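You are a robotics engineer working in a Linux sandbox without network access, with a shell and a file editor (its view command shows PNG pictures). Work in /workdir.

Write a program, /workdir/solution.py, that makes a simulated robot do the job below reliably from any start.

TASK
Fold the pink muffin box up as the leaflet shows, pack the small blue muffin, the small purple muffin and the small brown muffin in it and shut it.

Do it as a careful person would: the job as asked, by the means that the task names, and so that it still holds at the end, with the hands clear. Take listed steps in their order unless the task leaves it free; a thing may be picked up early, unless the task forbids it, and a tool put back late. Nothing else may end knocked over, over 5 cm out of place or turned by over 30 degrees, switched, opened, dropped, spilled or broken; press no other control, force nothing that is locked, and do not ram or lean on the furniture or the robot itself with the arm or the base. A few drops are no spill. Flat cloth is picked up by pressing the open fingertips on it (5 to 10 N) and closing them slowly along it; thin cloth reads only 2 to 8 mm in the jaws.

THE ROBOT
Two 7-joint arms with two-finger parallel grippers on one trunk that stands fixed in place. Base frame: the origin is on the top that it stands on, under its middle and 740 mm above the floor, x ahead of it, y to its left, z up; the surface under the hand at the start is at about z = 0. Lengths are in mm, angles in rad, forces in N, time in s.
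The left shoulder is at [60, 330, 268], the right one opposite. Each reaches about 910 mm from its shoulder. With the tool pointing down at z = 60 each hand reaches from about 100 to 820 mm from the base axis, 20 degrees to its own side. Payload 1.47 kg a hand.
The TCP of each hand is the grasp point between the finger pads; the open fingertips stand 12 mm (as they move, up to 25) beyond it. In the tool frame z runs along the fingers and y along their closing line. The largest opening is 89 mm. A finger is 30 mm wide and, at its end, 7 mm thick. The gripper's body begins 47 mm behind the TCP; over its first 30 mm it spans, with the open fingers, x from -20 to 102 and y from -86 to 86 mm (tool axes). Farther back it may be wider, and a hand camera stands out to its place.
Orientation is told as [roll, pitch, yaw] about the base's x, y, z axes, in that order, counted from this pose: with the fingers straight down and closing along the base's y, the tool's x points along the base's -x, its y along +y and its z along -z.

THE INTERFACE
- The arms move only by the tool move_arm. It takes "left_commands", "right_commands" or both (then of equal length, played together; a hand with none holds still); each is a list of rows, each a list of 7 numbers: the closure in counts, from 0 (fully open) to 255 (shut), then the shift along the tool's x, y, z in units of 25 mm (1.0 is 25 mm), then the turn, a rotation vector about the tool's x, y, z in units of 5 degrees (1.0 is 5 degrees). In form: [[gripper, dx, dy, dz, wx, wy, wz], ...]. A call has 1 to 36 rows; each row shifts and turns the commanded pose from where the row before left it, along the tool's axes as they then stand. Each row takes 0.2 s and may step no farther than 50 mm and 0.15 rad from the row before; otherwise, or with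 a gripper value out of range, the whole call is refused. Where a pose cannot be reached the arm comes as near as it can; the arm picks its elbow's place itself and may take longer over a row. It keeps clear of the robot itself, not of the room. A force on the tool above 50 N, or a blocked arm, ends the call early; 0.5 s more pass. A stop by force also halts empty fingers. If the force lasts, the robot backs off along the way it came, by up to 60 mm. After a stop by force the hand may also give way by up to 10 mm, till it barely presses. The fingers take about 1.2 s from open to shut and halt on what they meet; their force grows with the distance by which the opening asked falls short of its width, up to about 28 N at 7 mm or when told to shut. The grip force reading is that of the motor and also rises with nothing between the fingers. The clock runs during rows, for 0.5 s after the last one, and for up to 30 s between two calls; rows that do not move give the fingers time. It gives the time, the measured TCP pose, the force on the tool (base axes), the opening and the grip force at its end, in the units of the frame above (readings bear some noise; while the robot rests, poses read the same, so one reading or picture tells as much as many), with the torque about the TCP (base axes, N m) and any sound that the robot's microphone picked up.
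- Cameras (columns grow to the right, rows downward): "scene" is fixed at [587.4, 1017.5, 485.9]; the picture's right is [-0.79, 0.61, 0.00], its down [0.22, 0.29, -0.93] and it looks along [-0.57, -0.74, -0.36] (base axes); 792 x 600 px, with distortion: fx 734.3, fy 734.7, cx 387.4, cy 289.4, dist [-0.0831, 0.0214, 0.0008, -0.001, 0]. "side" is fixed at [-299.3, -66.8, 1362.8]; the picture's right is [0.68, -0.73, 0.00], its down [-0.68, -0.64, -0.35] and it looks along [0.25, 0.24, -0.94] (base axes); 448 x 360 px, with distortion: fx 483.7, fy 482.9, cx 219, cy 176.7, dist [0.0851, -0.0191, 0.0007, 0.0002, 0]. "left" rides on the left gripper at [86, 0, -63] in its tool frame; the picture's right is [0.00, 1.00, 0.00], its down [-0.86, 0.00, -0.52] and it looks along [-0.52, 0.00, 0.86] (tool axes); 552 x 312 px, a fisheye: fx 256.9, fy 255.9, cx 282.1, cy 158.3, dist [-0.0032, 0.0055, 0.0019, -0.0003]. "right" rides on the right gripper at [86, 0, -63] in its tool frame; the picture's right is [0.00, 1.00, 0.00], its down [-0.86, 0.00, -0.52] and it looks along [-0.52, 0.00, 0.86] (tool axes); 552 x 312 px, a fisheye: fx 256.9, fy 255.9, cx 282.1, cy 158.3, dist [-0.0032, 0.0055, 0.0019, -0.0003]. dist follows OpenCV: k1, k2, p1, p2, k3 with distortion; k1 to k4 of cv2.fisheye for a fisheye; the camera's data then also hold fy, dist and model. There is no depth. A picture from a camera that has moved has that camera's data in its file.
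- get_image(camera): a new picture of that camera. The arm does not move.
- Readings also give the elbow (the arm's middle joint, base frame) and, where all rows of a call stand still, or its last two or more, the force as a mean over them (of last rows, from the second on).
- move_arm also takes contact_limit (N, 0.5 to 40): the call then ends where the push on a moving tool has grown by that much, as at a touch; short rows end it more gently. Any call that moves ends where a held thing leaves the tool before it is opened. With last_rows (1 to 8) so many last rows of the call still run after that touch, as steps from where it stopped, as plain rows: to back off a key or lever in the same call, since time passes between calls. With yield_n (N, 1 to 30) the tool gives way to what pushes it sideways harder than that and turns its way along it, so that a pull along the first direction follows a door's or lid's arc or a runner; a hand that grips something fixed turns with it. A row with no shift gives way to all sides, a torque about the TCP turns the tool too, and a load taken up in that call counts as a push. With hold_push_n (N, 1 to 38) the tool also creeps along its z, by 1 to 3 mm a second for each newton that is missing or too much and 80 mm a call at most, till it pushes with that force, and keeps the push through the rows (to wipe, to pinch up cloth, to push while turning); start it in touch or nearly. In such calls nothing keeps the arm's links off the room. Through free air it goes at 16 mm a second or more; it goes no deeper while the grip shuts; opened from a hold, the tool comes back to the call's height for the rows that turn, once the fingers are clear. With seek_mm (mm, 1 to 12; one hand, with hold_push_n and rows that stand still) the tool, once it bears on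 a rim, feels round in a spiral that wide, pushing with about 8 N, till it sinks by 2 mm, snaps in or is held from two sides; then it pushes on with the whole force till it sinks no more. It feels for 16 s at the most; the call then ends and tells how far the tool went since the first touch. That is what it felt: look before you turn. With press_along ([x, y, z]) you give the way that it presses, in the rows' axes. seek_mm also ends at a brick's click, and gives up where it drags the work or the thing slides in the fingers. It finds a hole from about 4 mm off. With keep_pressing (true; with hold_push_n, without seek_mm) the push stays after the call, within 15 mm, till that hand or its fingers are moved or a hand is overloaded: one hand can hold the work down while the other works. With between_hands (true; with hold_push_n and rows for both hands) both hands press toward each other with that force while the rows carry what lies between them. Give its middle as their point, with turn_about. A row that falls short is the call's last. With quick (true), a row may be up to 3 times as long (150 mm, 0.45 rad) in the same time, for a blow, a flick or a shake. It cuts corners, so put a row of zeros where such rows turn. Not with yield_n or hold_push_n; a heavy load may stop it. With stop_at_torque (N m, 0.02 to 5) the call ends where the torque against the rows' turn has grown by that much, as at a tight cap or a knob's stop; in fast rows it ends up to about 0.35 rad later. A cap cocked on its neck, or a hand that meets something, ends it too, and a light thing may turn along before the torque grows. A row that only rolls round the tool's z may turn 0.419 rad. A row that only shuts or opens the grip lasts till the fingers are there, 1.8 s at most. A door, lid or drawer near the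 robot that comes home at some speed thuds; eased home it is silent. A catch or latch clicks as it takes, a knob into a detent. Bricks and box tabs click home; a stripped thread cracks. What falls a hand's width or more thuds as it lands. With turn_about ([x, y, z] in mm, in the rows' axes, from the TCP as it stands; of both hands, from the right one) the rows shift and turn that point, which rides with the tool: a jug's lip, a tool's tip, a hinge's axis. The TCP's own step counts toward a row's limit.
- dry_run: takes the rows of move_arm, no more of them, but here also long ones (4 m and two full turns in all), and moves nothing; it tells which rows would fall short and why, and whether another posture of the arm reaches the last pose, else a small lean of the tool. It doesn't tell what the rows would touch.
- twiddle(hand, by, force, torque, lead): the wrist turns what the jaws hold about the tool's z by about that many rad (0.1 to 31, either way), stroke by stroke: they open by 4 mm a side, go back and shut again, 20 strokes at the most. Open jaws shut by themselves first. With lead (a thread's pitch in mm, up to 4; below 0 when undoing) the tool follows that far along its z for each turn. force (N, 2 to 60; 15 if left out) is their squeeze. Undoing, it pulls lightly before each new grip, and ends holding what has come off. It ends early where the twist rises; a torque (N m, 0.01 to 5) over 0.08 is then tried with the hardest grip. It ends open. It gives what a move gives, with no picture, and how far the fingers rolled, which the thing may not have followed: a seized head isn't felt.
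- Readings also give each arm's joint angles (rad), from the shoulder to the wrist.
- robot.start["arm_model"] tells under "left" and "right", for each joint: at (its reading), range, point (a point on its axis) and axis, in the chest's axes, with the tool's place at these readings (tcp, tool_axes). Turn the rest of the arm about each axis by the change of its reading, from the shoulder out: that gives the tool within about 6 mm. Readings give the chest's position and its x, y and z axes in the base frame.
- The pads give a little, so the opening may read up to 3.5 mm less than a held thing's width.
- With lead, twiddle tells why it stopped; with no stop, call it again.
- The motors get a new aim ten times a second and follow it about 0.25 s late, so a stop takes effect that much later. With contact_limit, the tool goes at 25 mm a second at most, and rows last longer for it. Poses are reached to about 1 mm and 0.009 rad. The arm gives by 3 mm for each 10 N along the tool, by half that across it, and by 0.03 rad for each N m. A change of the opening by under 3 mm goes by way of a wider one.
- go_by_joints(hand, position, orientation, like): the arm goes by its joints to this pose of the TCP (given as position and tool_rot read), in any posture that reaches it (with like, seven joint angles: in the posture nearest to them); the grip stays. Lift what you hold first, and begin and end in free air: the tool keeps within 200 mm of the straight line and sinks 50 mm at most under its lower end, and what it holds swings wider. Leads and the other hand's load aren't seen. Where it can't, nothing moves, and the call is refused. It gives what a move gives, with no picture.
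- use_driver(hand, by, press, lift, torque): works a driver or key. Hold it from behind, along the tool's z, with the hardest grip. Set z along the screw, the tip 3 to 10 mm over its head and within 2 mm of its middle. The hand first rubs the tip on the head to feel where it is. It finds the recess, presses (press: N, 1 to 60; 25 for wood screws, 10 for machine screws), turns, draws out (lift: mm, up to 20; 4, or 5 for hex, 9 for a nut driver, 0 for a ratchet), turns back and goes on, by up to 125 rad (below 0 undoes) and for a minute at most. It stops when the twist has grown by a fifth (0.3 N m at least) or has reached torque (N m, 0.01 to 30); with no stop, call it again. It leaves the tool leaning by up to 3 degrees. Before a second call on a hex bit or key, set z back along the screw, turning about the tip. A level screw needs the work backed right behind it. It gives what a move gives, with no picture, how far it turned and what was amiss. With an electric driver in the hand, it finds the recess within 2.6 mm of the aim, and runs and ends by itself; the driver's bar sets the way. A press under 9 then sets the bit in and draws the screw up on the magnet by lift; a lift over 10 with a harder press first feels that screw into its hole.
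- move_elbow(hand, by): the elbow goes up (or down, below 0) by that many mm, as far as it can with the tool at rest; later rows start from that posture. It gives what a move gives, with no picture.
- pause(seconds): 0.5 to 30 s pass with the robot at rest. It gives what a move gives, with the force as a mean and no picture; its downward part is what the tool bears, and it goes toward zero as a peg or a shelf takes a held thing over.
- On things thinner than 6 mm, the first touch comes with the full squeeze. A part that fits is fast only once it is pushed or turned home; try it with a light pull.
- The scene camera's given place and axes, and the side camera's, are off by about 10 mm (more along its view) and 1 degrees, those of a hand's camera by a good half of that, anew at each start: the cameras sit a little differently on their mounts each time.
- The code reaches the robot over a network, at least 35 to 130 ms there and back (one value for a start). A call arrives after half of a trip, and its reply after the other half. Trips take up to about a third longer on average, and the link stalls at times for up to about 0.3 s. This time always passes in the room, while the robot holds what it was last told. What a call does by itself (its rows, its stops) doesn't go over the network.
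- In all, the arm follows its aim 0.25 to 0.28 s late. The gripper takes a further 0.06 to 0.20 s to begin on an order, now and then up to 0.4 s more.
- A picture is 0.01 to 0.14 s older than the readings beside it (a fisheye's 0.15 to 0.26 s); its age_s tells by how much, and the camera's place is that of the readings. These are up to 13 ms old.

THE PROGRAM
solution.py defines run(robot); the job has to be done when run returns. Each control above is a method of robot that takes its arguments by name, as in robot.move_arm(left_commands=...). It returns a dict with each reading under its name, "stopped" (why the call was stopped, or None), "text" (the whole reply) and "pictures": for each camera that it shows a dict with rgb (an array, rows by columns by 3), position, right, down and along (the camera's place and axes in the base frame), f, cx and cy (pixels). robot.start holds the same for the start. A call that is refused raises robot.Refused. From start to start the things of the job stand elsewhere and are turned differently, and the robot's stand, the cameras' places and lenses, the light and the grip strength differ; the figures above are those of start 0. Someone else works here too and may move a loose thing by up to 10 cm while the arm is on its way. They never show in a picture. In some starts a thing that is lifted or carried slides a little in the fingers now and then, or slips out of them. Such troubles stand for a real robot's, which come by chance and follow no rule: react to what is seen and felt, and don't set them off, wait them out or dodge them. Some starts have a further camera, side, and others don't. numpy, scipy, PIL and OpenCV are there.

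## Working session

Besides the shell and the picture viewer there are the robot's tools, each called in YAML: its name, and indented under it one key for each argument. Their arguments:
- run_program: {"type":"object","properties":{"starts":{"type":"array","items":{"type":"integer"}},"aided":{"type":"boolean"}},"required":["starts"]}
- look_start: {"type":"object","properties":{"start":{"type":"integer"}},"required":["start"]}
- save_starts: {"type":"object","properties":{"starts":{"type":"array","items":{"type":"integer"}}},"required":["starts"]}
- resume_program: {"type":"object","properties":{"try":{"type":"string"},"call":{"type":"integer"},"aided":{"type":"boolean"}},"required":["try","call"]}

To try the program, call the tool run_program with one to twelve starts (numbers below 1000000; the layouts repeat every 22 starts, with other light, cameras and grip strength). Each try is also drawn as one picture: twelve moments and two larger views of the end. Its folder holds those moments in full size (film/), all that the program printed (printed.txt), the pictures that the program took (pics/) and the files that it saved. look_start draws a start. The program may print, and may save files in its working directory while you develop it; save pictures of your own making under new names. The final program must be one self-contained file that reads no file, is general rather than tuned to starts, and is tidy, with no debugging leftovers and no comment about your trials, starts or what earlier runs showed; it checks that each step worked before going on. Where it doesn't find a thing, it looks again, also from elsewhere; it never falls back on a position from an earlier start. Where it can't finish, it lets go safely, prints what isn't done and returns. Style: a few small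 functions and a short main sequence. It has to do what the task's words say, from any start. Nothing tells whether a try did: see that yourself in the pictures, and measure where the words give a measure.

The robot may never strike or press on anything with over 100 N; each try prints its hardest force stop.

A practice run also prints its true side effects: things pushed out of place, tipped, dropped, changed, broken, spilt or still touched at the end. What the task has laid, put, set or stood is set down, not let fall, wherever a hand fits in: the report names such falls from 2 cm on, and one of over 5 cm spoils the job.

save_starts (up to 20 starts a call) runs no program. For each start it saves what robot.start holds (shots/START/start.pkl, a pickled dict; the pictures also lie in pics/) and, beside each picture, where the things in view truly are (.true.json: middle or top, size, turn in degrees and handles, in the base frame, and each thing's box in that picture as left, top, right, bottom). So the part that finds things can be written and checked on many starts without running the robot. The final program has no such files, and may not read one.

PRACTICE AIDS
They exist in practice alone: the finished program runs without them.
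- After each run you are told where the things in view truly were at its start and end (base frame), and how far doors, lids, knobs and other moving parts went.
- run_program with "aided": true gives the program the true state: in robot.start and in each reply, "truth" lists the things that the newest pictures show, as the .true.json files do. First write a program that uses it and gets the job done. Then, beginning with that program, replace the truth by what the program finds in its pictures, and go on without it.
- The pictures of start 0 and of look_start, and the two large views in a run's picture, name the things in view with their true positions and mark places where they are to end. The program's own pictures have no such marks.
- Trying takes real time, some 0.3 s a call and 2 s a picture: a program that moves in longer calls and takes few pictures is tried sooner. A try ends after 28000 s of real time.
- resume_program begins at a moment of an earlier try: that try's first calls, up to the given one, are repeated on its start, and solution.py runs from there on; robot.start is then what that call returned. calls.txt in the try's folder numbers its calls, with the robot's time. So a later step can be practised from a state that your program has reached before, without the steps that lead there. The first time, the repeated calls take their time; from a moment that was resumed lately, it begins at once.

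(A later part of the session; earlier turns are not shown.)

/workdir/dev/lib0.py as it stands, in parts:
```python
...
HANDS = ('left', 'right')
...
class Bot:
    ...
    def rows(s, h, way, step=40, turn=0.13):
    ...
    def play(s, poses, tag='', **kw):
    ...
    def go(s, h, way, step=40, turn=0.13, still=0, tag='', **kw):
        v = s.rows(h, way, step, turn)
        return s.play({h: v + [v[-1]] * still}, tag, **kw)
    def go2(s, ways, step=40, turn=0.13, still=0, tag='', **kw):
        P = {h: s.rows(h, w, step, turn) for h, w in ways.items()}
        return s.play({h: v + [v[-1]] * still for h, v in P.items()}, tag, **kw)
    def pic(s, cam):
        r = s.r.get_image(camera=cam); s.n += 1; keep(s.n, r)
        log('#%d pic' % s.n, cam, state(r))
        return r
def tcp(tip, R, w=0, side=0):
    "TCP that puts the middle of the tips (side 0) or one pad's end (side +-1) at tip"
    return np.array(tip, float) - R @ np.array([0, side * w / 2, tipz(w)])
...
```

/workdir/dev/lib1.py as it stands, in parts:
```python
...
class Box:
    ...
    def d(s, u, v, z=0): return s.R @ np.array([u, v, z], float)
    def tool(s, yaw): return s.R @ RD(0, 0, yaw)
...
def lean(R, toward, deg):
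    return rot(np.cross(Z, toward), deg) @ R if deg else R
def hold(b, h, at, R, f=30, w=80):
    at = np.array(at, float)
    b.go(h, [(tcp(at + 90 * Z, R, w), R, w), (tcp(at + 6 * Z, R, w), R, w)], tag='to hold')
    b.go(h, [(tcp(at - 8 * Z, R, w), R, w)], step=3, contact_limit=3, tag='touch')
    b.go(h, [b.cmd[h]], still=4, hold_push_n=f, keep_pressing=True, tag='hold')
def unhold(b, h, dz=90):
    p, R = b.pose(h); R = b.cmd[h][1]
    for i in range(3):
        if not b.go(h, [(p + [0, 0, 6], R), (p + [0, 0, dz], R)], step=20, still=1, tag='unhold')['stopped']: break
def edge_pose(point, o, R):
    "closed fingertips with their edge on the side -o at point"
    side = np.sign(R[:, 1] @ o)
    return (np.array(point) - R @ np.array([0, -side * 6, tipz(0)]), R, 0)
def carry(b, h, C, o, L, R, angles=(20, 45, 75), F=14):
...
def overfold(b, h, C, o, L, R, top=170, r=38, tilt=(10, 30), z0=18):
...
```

View /workdir/v/a.png

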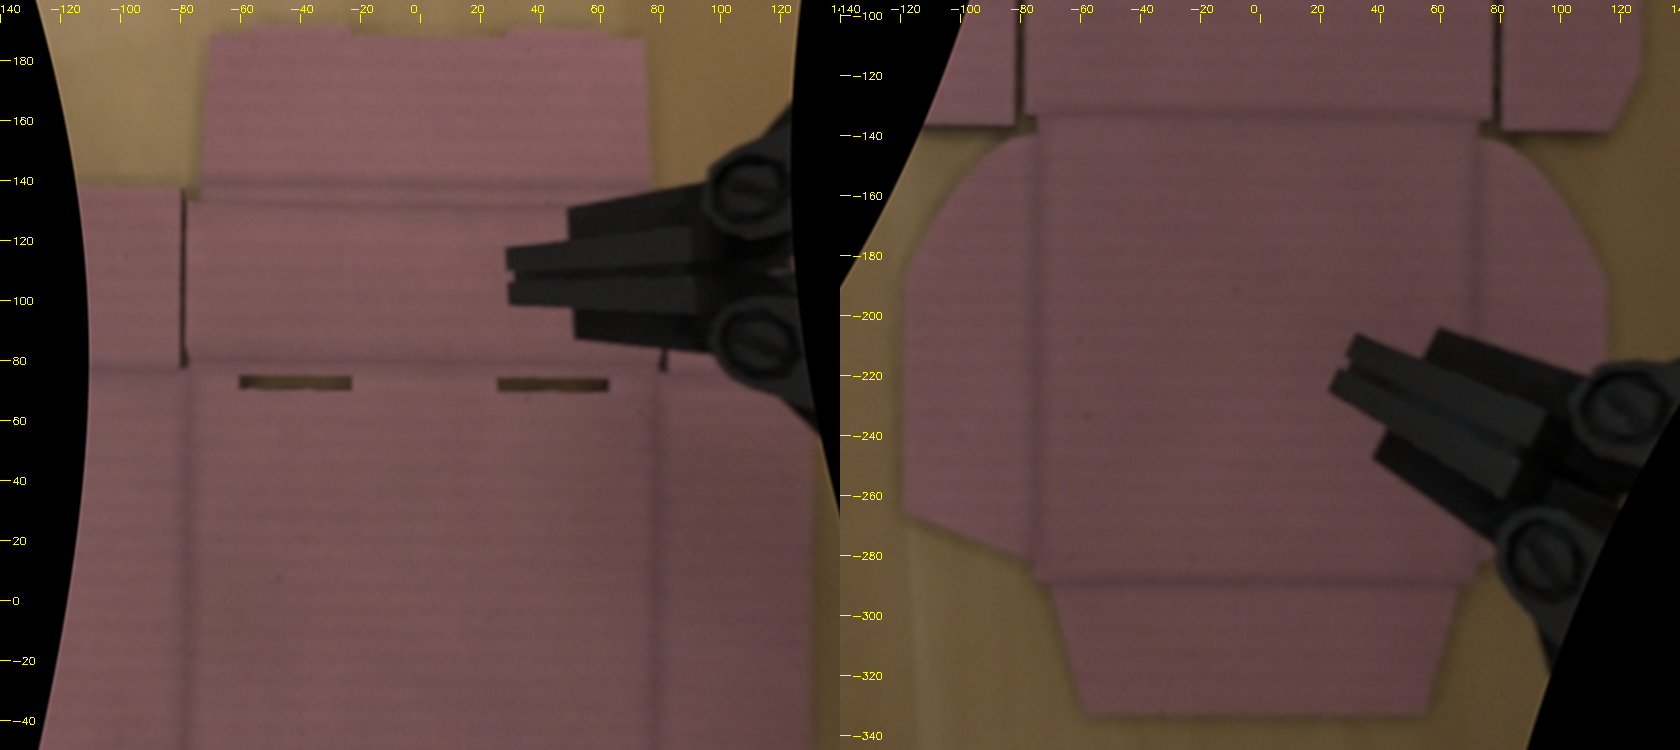

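```bash
cd /workdir; tail -2 runs/022_start0/calls.txt; cat >> dev/lib1.py <<'EOF'
def ear(b, h, B, su, sv, R, top=165, z=10, r=35, a0=-40):
    H = B.p(su * 78, sv * 78, z)
    def at(ph, extra=0):
        t = np.radians(ph); e = B.d(-su * np.sin(t), sv * np.cos(t)); n = B.d(su * np.cos(t), sv * np.sin(t))
        s = 15 * abs(n @ R[:, 0]) + 13 * abs(n @ R[:, 1])
        return (tcp(H + r * e + (1.5 + s + extra) * n, R), R, 0)
    p = at(a0, 6)[0]
    b.go(h, [(p + 70 * Z, R, 0), (p, R, 0)], still=1, tag='to ear')
    for x, y in [(a0, 90), (90, top - 20), (top - 20, top)]:
        b.go(h, [at(t) for t in np.linspace(x, y, int((y - x) / 10) + 2)], step=10, still=3, tag='ear %d' % y)
    b.go(h, [at(t) for t in np.arange(top, 64, -10)] + [(at(65)[0] + 70 * Z, R, 0)], step=20, still=1, tag='back')
def start(robot):
    b = Bot(robot)
    for h in HANDS: b.w[h] = 0 if b.w[h] < 2 else b.w[h]
    return b
EOF
cat > dev/e18.py <<'EOF'
def main(robot):
    b = start(robot)
    B = Box(b.pic('side'))
    b.go2({'left':[(B.p(60,150,150),B.tool(90),0)],'right':[(B.p(-40,-170,130),B.tool(-90),60)]})
    hold(b,'right',B.p(0,-170,3),B.tool(-90),15,60)
    ear(b,'left',B,1,1,B.tool(90))
    ear(b,'left',B,-1,1,B.tool(90),top=175)
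    unhold(b,'right')
    B = Box(b.pic('side'))
    hold(b,'left',B.p(0,150,3),B.tool(90),15,60)
    ear(b,'right',B,1,-1,B.tool(-90),top=175)
    ear(b,'right',B,-1,-1,B.tool(-90),top=175)
    unhold(b,'left')
    B = Box(b.pic('side'))
    b.go('left',[(B.p(0,200,120),B.tool(180),0)])
    hold(b,'right',B.p(0,-20,3),B.tool(-180),30,80)
    o=B.d(0,1); C=B.p(0,136,1.5)
    b.pic('scene')
    carry(b,'left',C,o,51,B.tool(180),F=16)
    overfold(b,'left',C,o,51,B.tool(180),top=160)
    b.pic('scene'); b.pic('side')
EOF
dev/mk e18
```

```text
65 129.6 s get_image
66 129.7 s get_image
```

resume_program:
  try: "022_start0"
  call: 66
  aided: true

```text
start 0: the program ran to its end; ended at 249 s after 55 calls; force stops 0; side effects: muffin box is still touched; picture: runs/023_start0/film.png
truly, at the start (base frame, mm): pink muffin box middle [194.0, 155.0, 2.0], turned 176.0 degrees; small blue muffin middle [206.0, 473.0, 21.0], turned -111.0 degrees; pink muffin box inside top [194.0, 153.0, 3.0], turned 176.0 degrees; small purple muffin middle [121.0, 497.0, 21.0], turned -41.0 degrees; small brown muffin middle [42.0, 537.0, 21.0], turned 29.0 degrees; box leaflet middle [417.0, 121.0, 133.0], turned -92.0 degrees; pink muffin box left back ear middle [289.0, 41.0, 2.0], turned to 0.0 degrees (shut 90.0, open 0.0); pink muffin box left side middle [296.0, 148.0, 2.0], turned to -0.0 degrees (shut 90.0, open 0.0); pink muffin box left lid wing middle [271.0, -64.0, 2.0], turned to 0.0 degrees (shut 90.0, open 0.0); pink muffin box back wall middle [187.0, 48.0, 2.0], turned to -0.0 degrees (shut 90.0, open 0.0); pink muffin box left front ear middle [303.0, 255.0, 2.0], turned to -0.0 degrees (shut 90.0, open 0.0); pink muffin box lid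 middle [180.0, -54.0, 2.0], turned to 0.0 degrees (shut 90.0, open 0.0); folded blue t-shirt middle [292.0, 871.0, 31.0], turned -89.0 degrees; long platter middle [123.0, 501.0, 6.0], turned 69.0 degrees; folded navy t-shirt middle [295.0, 875.0, 10.0], turned -91.0 degrees; pink muffin box front wall middle [202.0, 262.0, 2.0], turned to -0.0 degrees (shut 90.0, open 0.0)
truly, at the end (base frame, mm): pink muffin box middle [334.0, 15.0, 1.0], turned 176.0 degrees; small blue muffin middle [206.0, 473.0, 21.0], turned -111.0 degrees; pink muffin box inside top [333.0, 13.0, 3.0], turned 176.0 degrees; small purple muffin middle [121.0, 497.0, 21.0], turned -41.0 degrees; small brown muffin middle [42.0, 537.0, 21.0], turned 29.0 degrees; pink muffin box right back ear middle [273.0, -60.0, 34.0], turned to 90.5 degrees (shut 90.0, open 0.0); pink muffin box left back ear middle [386.0, -67.0, 35.0], turned to 89.8 degrees (shut 90.0, open 0.0); pink muffin box right side middle [251.0, 20.0, 26.0], turned to 74.8 degrees (shut 90.0, open 0.0); pink muffin box left side middle [418.0, 9.0, 26.0], turned to 71.4 degrees (shut 90.0, open 0.0); pink muffin box back wall middle [327.0, -92.0, 2.0], turned to 0.3 degrees (shut 90.0, open 0.0); pink muffin box right front ear middle [284.0, 95.0, 34.0], turned to 91.5 degrees (shut 90.0, open 0.0); pink muffin box inner wall middle [343.0, 156.0, 27.0], turned to 84.6 degrees (shut 90.0, open 0.0); pink muffin box left front ear middle [396.0, 92.0, 35.0], turned to 85.0 degrees (shut 90.0, open 0.0); pink muffin box front wall middle [341.0, 122.0, 2.0], turned to -0.0 degrees (shut 90.0, open 0.0); pink muffin box wall top middle [342.0, 151.0, 2.0], turned to 0.3 degrees (shut 90.0, open 0.0); pink muffin box lid middle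 [320.0, -194.0, 2.0], turned to -0.3 degrees (shut 90.0, open 0.0)
truly, parts that move: pink muffin box left back ear turns from 90 (shut) to 0 (open) degrees: 0 at the start, -40.8 to 169 on the way, 89.8 at the end; pink muffin box left side turns from 90 (shut) to 0 (open) degrees: -0 at the start, -0 to 150.5 on the way, 71.4 at the end; pink muffin box left lid wing turns from 90 (shut) to 0 (open) degrees: 0 at the start, 0 to 0.2 on the way, 0.2 at the end; pink muffin box back wall turns from 90 (shut) to 0 (open) degrees: -0 at the start, -0.5 to 0.3 on the way, 0.3 at the end; pink muffin box left front ear turns from 90 (shut) to 0 (open) degrees: -0 at the start, -40.9 to 160.1 on the way, 85 at the end; pink muffin box lid turns from 90 (shut) to 0 (open) degrees: 0 at the start, -0.3 to 0.4 on the way, -0.3 at the end; pink muffin box front wall turns from 90 (shut) to 0 (open) degrees: -0 at the start, -0.2 to 1 on the way, -0 at the end; pink muffin box inner wall turns from 90 (shut) to 0 (open) degrees: 0 at the start, 0 to 154.8 on the way, 84.6 at the end
```

```bash
cd /workdir; dev/lg
```

```text
runs/023_start0
#1 pic side B(332,14,2 y-4 t0) LBE -22 LFE -22 LS 84 RBE -33 RFE -33 RS 84
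#2 L[402 159 150] F[ 0.5 -0.4 -0.4] w0.1 R[ 281 -154 129] F[-0.9 0.2 0.1] w60.0 | B(332,14,2 y-4 t0) LBE -22 LFE -22 RBE -33
#3 to hold R[ 320 -155 31] F[ 0. 0.8 -0.8] w60.0 | B(332,14,2 y-4 t0) LBE -22 LFE -22 RBE -33
#4 touch R[ 321 -155 24] e[1.3 0.2 7.9] F[-0.4 0. 0.7] w60.0 row 4R: TOUCH | B(332,14,2 y-4 t0) LBE -22 LFE -22 RBE -33
#5 hold R[ 322 -156 23] F[-2.4 -1.8 13.8] w62.3 | B(332,14,2 y-4 t0) LBE -22 LFE -22 RBE -33
#6 to ear L[459 91 35] e[-0.1 -1.6 0.3] F[-0.4 -0.3 -0.2] w0.1 | B(332,14,2 y-4 t0) LBE -22 LFE -22 LS 84 RBE -33
#7 ear 90 L[381 105 34] F[-0.1 1. 0.2] w0.1 | B(332,15,2 y-4 t0) LBE -22 LFE 92 LS 90 RBE -33
#8 ear 145 L[376 71 35] F[-0.4 0.5 0.7] w0.1 | B(332,15,2 y-4 t0) LBE -22 LFE 141 LS 88 RBE -33
#9 ear 165 L[387 58 35] F[-0.2 0.6 -0.1] w0.1 | B(332,15,2 y-4 t0) LBE -22 LFE 160 LS 78 RBE -33
#10 back L[395 122 105] F[ 0.4 -0.1 -1. ] w0.1 | B(332,15,2 y-4 t0) LBE -22 LFE 85 LS 77 RBE -33
#11 to ear L[218 108 36] F[-0.1 -0.4 0.5] w0.1 | B(332,15,2 y-4 t0) LBE -22 RBE -33 RFE -33 RS 84
#12 ear 90 L[295 110 35] F[-0.4 1. -0.5] w0.1 | B(332,15,2 y-4 t0) LBE -22 LFE 85 RFE 94 RS 90
#13 ear 155 L[291 71 36] e[ 0.4 -0.6 1.8] F[0.4 0.3 0.2] w0.1 | B(332,15,2 y-4 t0) LBE -22 LFE 85 RBE -33 RFE 148 RS 82
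#14 ear 175 L[276 62 34] F[1.4 0.6 0.4] w0.1 | B(332,15,2 y-4 t0) LBE -22 LFE 85 RBE -33 RFE 172 RS 81
#15 back L[285 128 105] F[-0.3 -0.3 -0.2] w0.1 | B(332,15,2 y-4 t0) LBE -22 LFE 85 RBE -33 RFE 92
#16 unhold R[ 321 -155 26] e[ -0.8 0. -87.7] F[-0.4 -0.1 -0.1] w59.1 row 2R: the held thing left the tool | B(332,15,2 y-4 t0) LBE -22 LFE 85 RBE -33 RFE 92
#17 unhold R[ 321 -155 114] F[-1. -0.1 0.9] w59.1 | B(332,15,2 y-4 t0) LBE -22 LFE 85 RBE -33 RFE 92 RS 81
#18 pic side B(332,15,2 y-4 t0) LBE -22 LFE 85 RBE -33 RFE 92 RS 81
#19 to hold L[341 165 30] e[-1.7 0.8 -0.2] F[-0.1 1. -1.3] w59.5 | B(332,15,2 y-4 t0) LBE -22 LFE 85 RBE -33 RFE 92
#20 touch L[342 165 24] e[-0.1 0.1 8. ] F[-0.7 0.4 1.3] w59.5 row 4L: TOUCH | B(332,15,2 y-4 t0) LBE -22 LFE 85 RBE -33 RFE 92
#21 hold L[343 164 23] F[-1.9 3.9 13.2] w61.6 | B(332,14,2 y-4 t0) LBE -22 LFE 85 RBE -33 RFE 92
#22 to ear R[447 -81 36] F[-0.5 0.7 0.2] w0.0 | B(332,14,2 y-4 t0) LBE -22 LFE 85 LS 77 RFE 92 RS 81
#23 ear 90 R[368 -83 34] F[-0.1 -0.9 0.1] w0.0 | B(332,14,2 y-4 t0) LBE 90 LFE 85 LS 90 RBE -33 RFE 92
#24 ear 155 R[373 -44 34] F[-0.3 -0.4 0.5] w0.0 | B(332,14,2 y-4 t0) LBE 148 LFE 85 LS 83 RBE -33 RFE 92 RS 81
#25 ear 175 R[387 -34 35] F[-0.7 -0.2 0. ] w0.0 | B(332,14,2 y-4 t0) LBE 169 LFE 85 LS 76 RBE -33 RFE 92 RS 81
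#26 back R[ 378 -100 105] F[-0.5 -0.2 -0.3] w0.0 | B(332,14,2 y-4 t0) LBE 90 LFE 85 LS 71 RBE -33 RFE 92
#27 to ear R[203 -64 36] e[-1.8 0. 1.6] F[ 0.2 -0.3 0.7] w0.0 | B(332,14,2 y-4 t0) LFE 85 LS 71 RBE -33 RFE 92 RS 81
#28 ear 90 R[282 -78 35] F[-0.1 -1.1 0.6] w0.0 | B(332,14,2 y-4 t0) LBE 90 LFE 85 RBE 90 RFE 92 RS 89
#29 ear 155 R[283 -37 34] F[ 0.5 -0.6 0.6] w0.0 | B(332,14,2 y-4 t0) LBE 90 LFE 85 LS 71 RBE 149 RFE 92 RS 83
#30 ear 175 R[270 -26 34] F[ 0.3 -0.2 0.2] w0.0 | B(332,14,2 y-4 t0) LBE 90 LFE 85 LS 71 RBE 170 RFE 92 RS 77
#31 back R[270 -93 105] F[-0.6 0.4 0.1] w0.0 | B(332,14,2 y-4 t0) LBE 90 LFE 85 RBE 90 RFE 92 RS 75
#32 unhold L[342 164 27] e[ -2. 0.1 -86.6] F[ 0.2 -0.4 0. ] w59.6 row 3L: the held thing left the tool | B(332,14,2 y-4 t0) LBE 90 LFE 85 RBE 90 RFE 92 RS 75
#33 unhold L[344 164 112] F[-0.8 -0.2 0.3] w59.6 | B(332,14,2 y-4 t0) LBE 90 LFE 85 RBE 90 RFE 92 RS 75
#34 pic side B(332,14,2 y-4 t0) LBE 90 LFE 85 RBE 90 RFE 92 RS 75
#35 L[346 213 120] F[0.6 0.8 0.4] w0.0 | B(332,14,2 y-4 t0) LBE 90 LFE 85 RBE 90 RFE 92 RS 75
#36 to hold R[331 -6 25] F[-0.3 0.7 0. ] w79.3 | B(332,14,2 y-4 t0) LBE 90 LFE 85 LS 71 RBE 90 RFE 92 RS 75
#37 touch R[331 -6 19] e[0.2 0.1 8.1] F[ 0.1 -0.2 0.6] w80.2 row 4R: TOUCH | B(332,14,2 y-4 t0) LBE 90 LFE 85 LS 71 RBE 90 RFE 92 RS 75
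#38 hold R[331 -4 16] e[ 0.5 2.3 -2.4] F[-6.3 -5.2 25.8] w84.3 | B(332,15,1 y-4 t0) LBE 90 LFE 85 LS 71 RBE 90 RFE 92 RS 75
#39 pic scene B(332,15,1 y-4 t0) LBE 90 LFE 85 LS 71 RBE 90 RFE 92 RS 75
#40 to edge L[346 214 34] F[-0.6 0. 0. ] w0.0 | B(333,15,1 y-4 t0) LBE 90 LFE 85 LS 71 RBE 90 RFE 92 RS 75
#41 down L[345 214 24] F[-2.6 0.8 6.4] w0.0 | B(333,15,1 y-4 t0) LBE 90 LFE 85 LS 71 RBE 90 RFE 92 RS 75
#42 edge L[346 207 24] F[ 2.2 15.7 6. ] w0.0 | B(333,15,1 y-4 t0) LBE 90 LFE 85 LS 71 RBE 90 RFE 92 RS 75
#43 carry 20 L[345 205 38] e[-0.4 2.9 1.4] F[ 3.6 14.6 2.4] w0.0 | B(333,14,1 y-4 t0) IW 8 LBE 90 LFE 85 LS 71 RBE 90 RFE 92 RS 75 WT 8
#44 carry 45 L[344 193 58] e[0.7 1.9 2.3] F[-0.1 14.4 8.7] w0.0 | B(333,14,1 y-4 t0) IW 29 LBE 90 LFE 85 LS 71 RBE 90 RFE 92 RS 75 WT 13
#45 carry 75 L[342 167 73] e[-0.1 -2. 4. ] F[-4. 5.2 13.6] w0.0 | B(333,14,1 y-4 t0) IW 76 LBE 90 LFE 85 LS 71 RBE 90 RFE 92 RS 75 WT 4
#46 release L[344 216 77] F[-0.2 -0.1 -0.2] w0.0 | B(333,14,1 y-4 t0) IW 36 LBE 90 LFE 85 LS 71 RBE 90 RFE 92 RS 75
#47 behind L[346 217 43] F[ 0.2 -1. -0.6] w0.0 | B(333,14,1 y-4 t0) IW 36 LBE 90 LFE 85 LS 71 RBE 90 RFE 92 RS 75
#48 fold 100 L[343 160 61] e[ 0.5 -0. 1.7] F[-0.6 1.1 3.6] w0.0 | B(333,14,1 y-4 t0) IW 96 LBE 90 LFE 85 LS 71 RBE 90 RFE 92 RS 75 WT 8
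#49 fold 140 L[340 139 46] F[0. 2.4 0.9] w0.0 | B(333,14,1 y-4 t0) IW 135 LBE 90 LFE 85 LS 71 RBE 90 RFE 92 RS 75 WT 9
#50 fold 150 L[340 135 41] F[0.4 2.1 1.3] w0.0 | B(333,14,1 y-4 t0) IW 144 LBE 90 LFE 85 LS 71 RBE 90 RFE 92 RS 75 WT 9
#51 fold 160 L[340 132 36] F[-1.5 1.1 3. ] w0.0 | B(333,15,1 y-4 t0) IW 155 LBE 90 LFE 85 LS 71 RBE 90 RFE 92 RS 75 WT 10
#52 unfold L[344 176 60] F[-0.1 0.1 0.8] w0.0 | B(334,15,1 y-4 t0) IW 85 LBE 90 LFE 85 LS 71 RBE 90 RFE 92 RS 75
#53 away L[346 201 130] F[-0.5 0.5 0. ] w0.0 | B(334,15,1 y-4 t0) IW 85 LBE 90 LFE 85 LS 71 RBE 90 RFE 92 RS 75
#54 pic scene B(334,15,1 y-4 t0) IW 85 LBE 90 LFE 85 LS 71 RBE 90 RFE 92 RS 75
#55 pic side B(334,15,1 y-4 t0) IW 85 LBE 90 LFE 85 LS 71 RBE 90 RFE 92 RS 75
```

```bash
cd /workdir; cat >> dev/lib1.py <<'EOF'
def side_in(b, h, B, su, R, v=0, u=74):
    o = B.d(su, 0)
    b.go(h, [edge_pose(B.p(su * 103, v, 100), o, R), edge_pose(B.p(su * 103, v, 40), o, R)], tag='to side')
    b.go(h, [edge_pose(B.p(su * u, v, 40), o, R)], step=8, still=2, tag='side in')
    b.go(h, [edge_pose(B.p(su * 92, v, 40), o, R)], step=4, tag='side out')
    b.go(h, [edge_pose(B.p(su * 95, v, 100), o, R)], tag='up')
def jaw(B, R, v, z, w, rho):
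    "outer fingertip's pad edge at (0, v, z), hand leaning outward by rho"
    o = B.d(0, 1); Q = lean(R, o, rho)
    return (tcp(B.p(0, v, z), Q, w, np.sign(R[:, 1] @ o)), Q, w)
def roll_over(b, h, B, R):
    b.go(h, [jaw(B, R, 140, 110, 70, 25), jaw(B, R, 140, 22, 70, 25)], still=1, tag='to wall')
    b.go(h, [jaw(B, R, 83 + 44 * np.cos(t), 44 * np.sin(t) - 1, 70, 25) for t in np.radians(np.arange(35, 91, 5))], still=3, tag='wall up')
    b.pic('scene')
    for psi, rho in [(-8, 28), (15, 18), (35, 8), (50, 2), (65, 0), (80, 0)]:
        t = np.radians(psi); vi = 81.5 - 38 * np.cos(t) - 1.5 * np.sin(t); zi = 58 - 38 * np.sin(t) + 1.5 * np.cos(t)
        w = (83 - vi) / np.cos(np.radians(rho))
        P = jaw(B, R, 83, zi - w * np.sin(np.radians(rho)), w, rho)
        b.play({h: [(p, Q, w) for p, Q, _ in b.rows(h, [P], step=6)] + [P] * 3}, tag='psi %d' % psi)
    P = jaw(B, R, 83, 18, 9, 0)
    b.play({h: [(P[0], P[1], 0)] * 5}, tag='pinch')
EOF
cat > dev/e19.py <<'EOF'
def main(robot):
    b = start(robot)
    unhold(b,'right')
    B = Box(b.pic('side'))
    hold(b,'right',B.p(0,-55,3),lean(B.tool(-180),B.d(0,-1),10),30,0)
    side_in(b,'left',B,1,B.tool(90),v=55)
    side_in(b,'left',B,-1,B.tool(90),v=55)
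    o=B.d(0,1); C=B.p(0,81.5,1.5)
    b.go('left',[(B.p(0,160,140),B.tool(180),0)])
    carry(b,'left',C,o,60,B.tool(180),F=14)
    b.pic('scene')
    roll_over(b,'left',B,B.tool(180))
    b.pic('scene'); b.pic('left')
EOF
dev/mk e19
```

```text
(no output)
```

resume_program:
  try: "023_start0"
  call: 121
  aided: true

```text
start 0: the program ran to its end; ended at 281 s after 18 calls; force stops 3, the hardest at 59 N; side effects: muffin box is still touched; muffin box left front ear is still touched; picture: runs/024_start0/film.png
truly, at the start (base frame, mm): pink muffin box middle [194.0, 155.0, 2.0], turned 176.0 degrees; small blue muffin middle [206.0, 473.0, 21.0], turned -111.0 degrees; pink muffin box inside top [194.0, 153.0, 3.0], turned 176.0 degrees; small purple muffin middle [121.0, 497.0, 21.0], turned -41.0 degrees; small brown muffin middle [42.0, 537.0, 21.0], turned 29.0 degrees; box leaflet middle [417.0, 121.0, 133.0], turned -92.0 degrees; pink muffin box left back ear middle [289.0, 41.0, 2.0], turned to 0.0 degrees (shut 90.0, open 0.0); pink muffin box left side middle [296.0, 148.0, 2.0], turned to -0.0 degrees (shut 90.0, open 0.0); pink muffin box left lid wing middle [271.0, -64.0, 2.0], turned to 0.0 degrees (shut 90.0, open 0.0); pink muffin box back wall middle [187.0, 48.0, 2.0], turned to -0.0 degrees (shut 90.0, open 0.0); pink muffin box left front ear middle [303.0, 255.0, 2.0], turned to -0.0 degrees (shut 90.0, open 0.0); pink muffin box lid middle [180.0, -54.0, 2.0], turned to 0.0 degrees (shut 90.0, open 0.0); folded blue t-shirt middle [292.0, 871.0, 31.0], turned -89.0 degrees; long platter middle [123.0, 501.0, 6.0], turned 69.0 degrees; folded navy t-shirt middle [295.0, 875.0, 10.0], turned -91.0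 degrees; pink muffin box front wall middle [202.0, 262.0, 2.0], turned to -0.0 degrees (shut 90.0, open 0.0)
truly, at the end (base frame, mm): pink muffin box middle [325.0, 47.0, 2.0], turned 178.0 degrees; small blue muffin middle [206.0, 473.0, 21.0], turned -111.0 degrees; pink muffin box inside top [325.0, 45.0, 3.0], turned 178.0 degrees; small purple muffin middle [121.0, 497.0, 21.0], turned -41.0 degrees; small brown muffin middle [42.0, 537.0, 21.0], turned 29.0 degrees; pink muffin box back wall middle [322.0, -60.0, 2.0], turned to 0.0 degrees (shut 90.0, open 0.0); pink muffin box left front ear middle [380.0, 116.0, 31.0], turned to 105.2 degrees (shut 90.0, open 0.0); pink muffin box front wall middle [329.0, 154.0, 2.0], turned to -0.0 degrees (shut 90.0, open 0.0); pink muffin box right back ear middle [262.0, -34.0, 36.0], turned to 80.4 degrees (shut 90.0, open 0.0); pink muffin box left back ear middle [375.0, -34.0, 31.0], turned to 88.0 degrees (shut 90.0, open 0.0); pink muffin box right front ear middle [268.0, 127.0, 37.0], turned to 90.6 degrees (shut 90.0, open 0.0); pink muffin box inner wall middle [330.0, 191.0, 26.0], turned to 78.9 degrees (shut 90.0, open 0.0); pink muffin box wall top middle [329.0, 183.0, 2.0], turned to 0.3 degrees (shut 90.0, open 0.0); pink muffin box left side middle [406.0, 45.0, 27.0], turned to 81.2 degrees (shut 90.0, open 0.0); pink muffin box right side middle [239.0, 50.0, 25.0], turned to 66.3 degrees (shut 90.0, open 0.0); pink muffin box lid middle [319.0, -162.0, 2.0], turned to -0.0 degrees (shut 90.0, open 0.0)
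truly, parts that move: pink muffin box left back ear turns from 90 (shut) to 0 (open) degrees: 0 at the start, -21.8 to 168.1 on the way, 88 at the end; pink muffin box left side turns from 90 (shut) to 0 (open) degrees: -0 at the start, -0 to 92 on the way, 81.2 at the end; pink muffin box left lid wing turns from 90 (shut) to 0 (open) degrees: 0 at the start, 0 to 0.2 on the way, 0.2 at the end; pink muffin box back wall turns from 90 (shut) to 0 (open) degrees: -0 at the start, -0.2 to 0.4 on the way, 0 at the end; pink muffin box left front ear turns from 90 (shut) to 0 (open) degrees: -0 at the start, -21.8 to 160.4 on the way, 105.2 at the end; pink muffin box lid turns from 90 (shut) to 0 (open) degrees: 0 at the start, -0.4 to 0.2 on the way, -0 at the end; pink muffin box front wall turns from 90 (shut) to 0 (open) degrees: -0 at the start, -0.2 to 0.6 on the way, -0 at the end; pink muffin box right side turns from 90 (shut) to 0 (open) degrees: 84.1 at the start, 63.3 to 89.1 on the way, 66.3 at the end
```

```bash
cd /workdir; dev/lg | sed -e 's/[LR]BE [-0-9]* *//g'
```

```text
runs/024_start0
#1 unhold R[331 -8 93] e[ -1.4 -4.5 -12.9] F[0.4 0.5 0.6] w85.2 | B(333,13,2 y-4 t0) IW 79 LFE 85 LS 73 RFE 91 RS 75
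#2 pic side B(333,13,2 y-4 t0) IW 79 LFE 85 LS 73 RFE 91 RS 75
#3 to hold R[325 -50 29] e[-3.7 -4. -4.2] F[-1.1 0.8 1.5] w5.9 row 5R: the force on the tool passed its limit at 50 N (the readings are from after the stop) | B(333,13,2 y-4 t0) IW 79 LFE 85 LS 73 RFE 91 RS 75
#4 touch R[325 -50 29] e[-3.5 -3.9 10.1] F[ 0. -0.3 0.1] w0.1 row 2R: TOUCH | B(334,16,2 y-4 t0) IW 79 LFE 85 LS 73 RFE 91 RS 75
#5 hold R[326 -49 26] e[ 1. 1.1 -2.7] F[-6. -6.9 22.8] w0.1 | B(336,17,1 y-4 t0) IW 79 LFE 85 LS 73 RFE 91 RS 75
#6 to side L[447 58 64] e[ 1. -2. -0.5] F[ 0.9 -0.4 -0.2] w0.3 | B(336,18,1 y-4 t0) IW 79 LFE 85 LS 73 RFE 91 RS 75
#7 side in L[424 66 65] e[7. 4.1 0.2] F[10.9 5. -1.3] w0.3 | B(333,21,1 y-2 t0) IW 79 LFE 85 LS 92 RFE 91 RS 75
#8 side out L[435 62 64] F[-0.3 -0.7 -0.6] w0.3 | B(333,21,1 y-2 t0) IW 79 LFE 85 LS 84 RFE 91 RS 75
#9 up L[439 61 123] e[ 1.8 0.2 -1.1] F[-0.4 0.8 -1. ] w0.3 | B(333,21,1 y-2 t0) LFE 85 LS 84 RFE 91 RS 75
#10 to side L[276 74 126] e[48.3 -1.9 61.5] F[-0.2 2. 0.5] w0.3 row 6R: the force on the tool passed its limit at 59 N (the readings are from after the stop) (hand on the other arm) | B(325,36,2 y-2 t0) IW 79 LFE 84 LS 85 RFE 91 RS 74
#11 side in L[279 70 88] e[22.2 -2.9 23.5] F[ 0.4 -0.4 0.3] w0.3 row 9R: the force on the tool passed its limit at 54 N (the readings are from after the stop) | B(325,51,2 y-2 t0) IW 79 LFE 84 LS 84 RFE 91 RS 74
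#12 side out L[238 76 65] F[-0.4 0.1 1.1] w0.3 | B(325,48,2 y-2 t0) IW 79 LFE 84 LS 84 RFE 91 RS 63
#13 up L[237 73 124] e[ 0.5 -1.9 -0.7] F[-0.9 0.4 -0.5] w0.3 | B(325,48,2 y-2 t0) LFE 84 LS 84 RFE 91 RS 66
#14 L[345 171 143] e[ 0.9 -1.3 2.6] F[ 0.8 -0.2 0.7] w0.3 | B(325,47,2 y-2 t0) IW 79 LFE 84 LS 84 RFE 91 RS 66
#15 to edge L[343 168 34] F[-0.8 -0.4 -0.2] w0.3 | B(325,47,2 y-2 t0) IW 79 LFE 84 LS 84 RFE 91 RS 66
#16 down L[344 170 27] e[0.4 1.7 3.6] F[-3.4 1.8 8.5] w0.3 | B(325,47,2 y-2 t0) IW 79 LFE 84 LS 84 RFE 91 RS 66
#17 edge L[344 150 27] e[ 1.1 -11.2 3.9] F[0.5 4.3 8.3] w0.3 | B(325,47,2 y-2 t0) IW 79 LFE 84 LS 84 RFE 91 RS 66
#18 carry 20 L[340 119 40] e[ -3.8 -26.7 -2.5] F[ 0.7 -0.4 -0.8] w0.3 | B(325,47,2 y-2 t0) IW 79 LFE 105 LS 81 RFE 91 RS 66
SLIPPED
ABORTED
```

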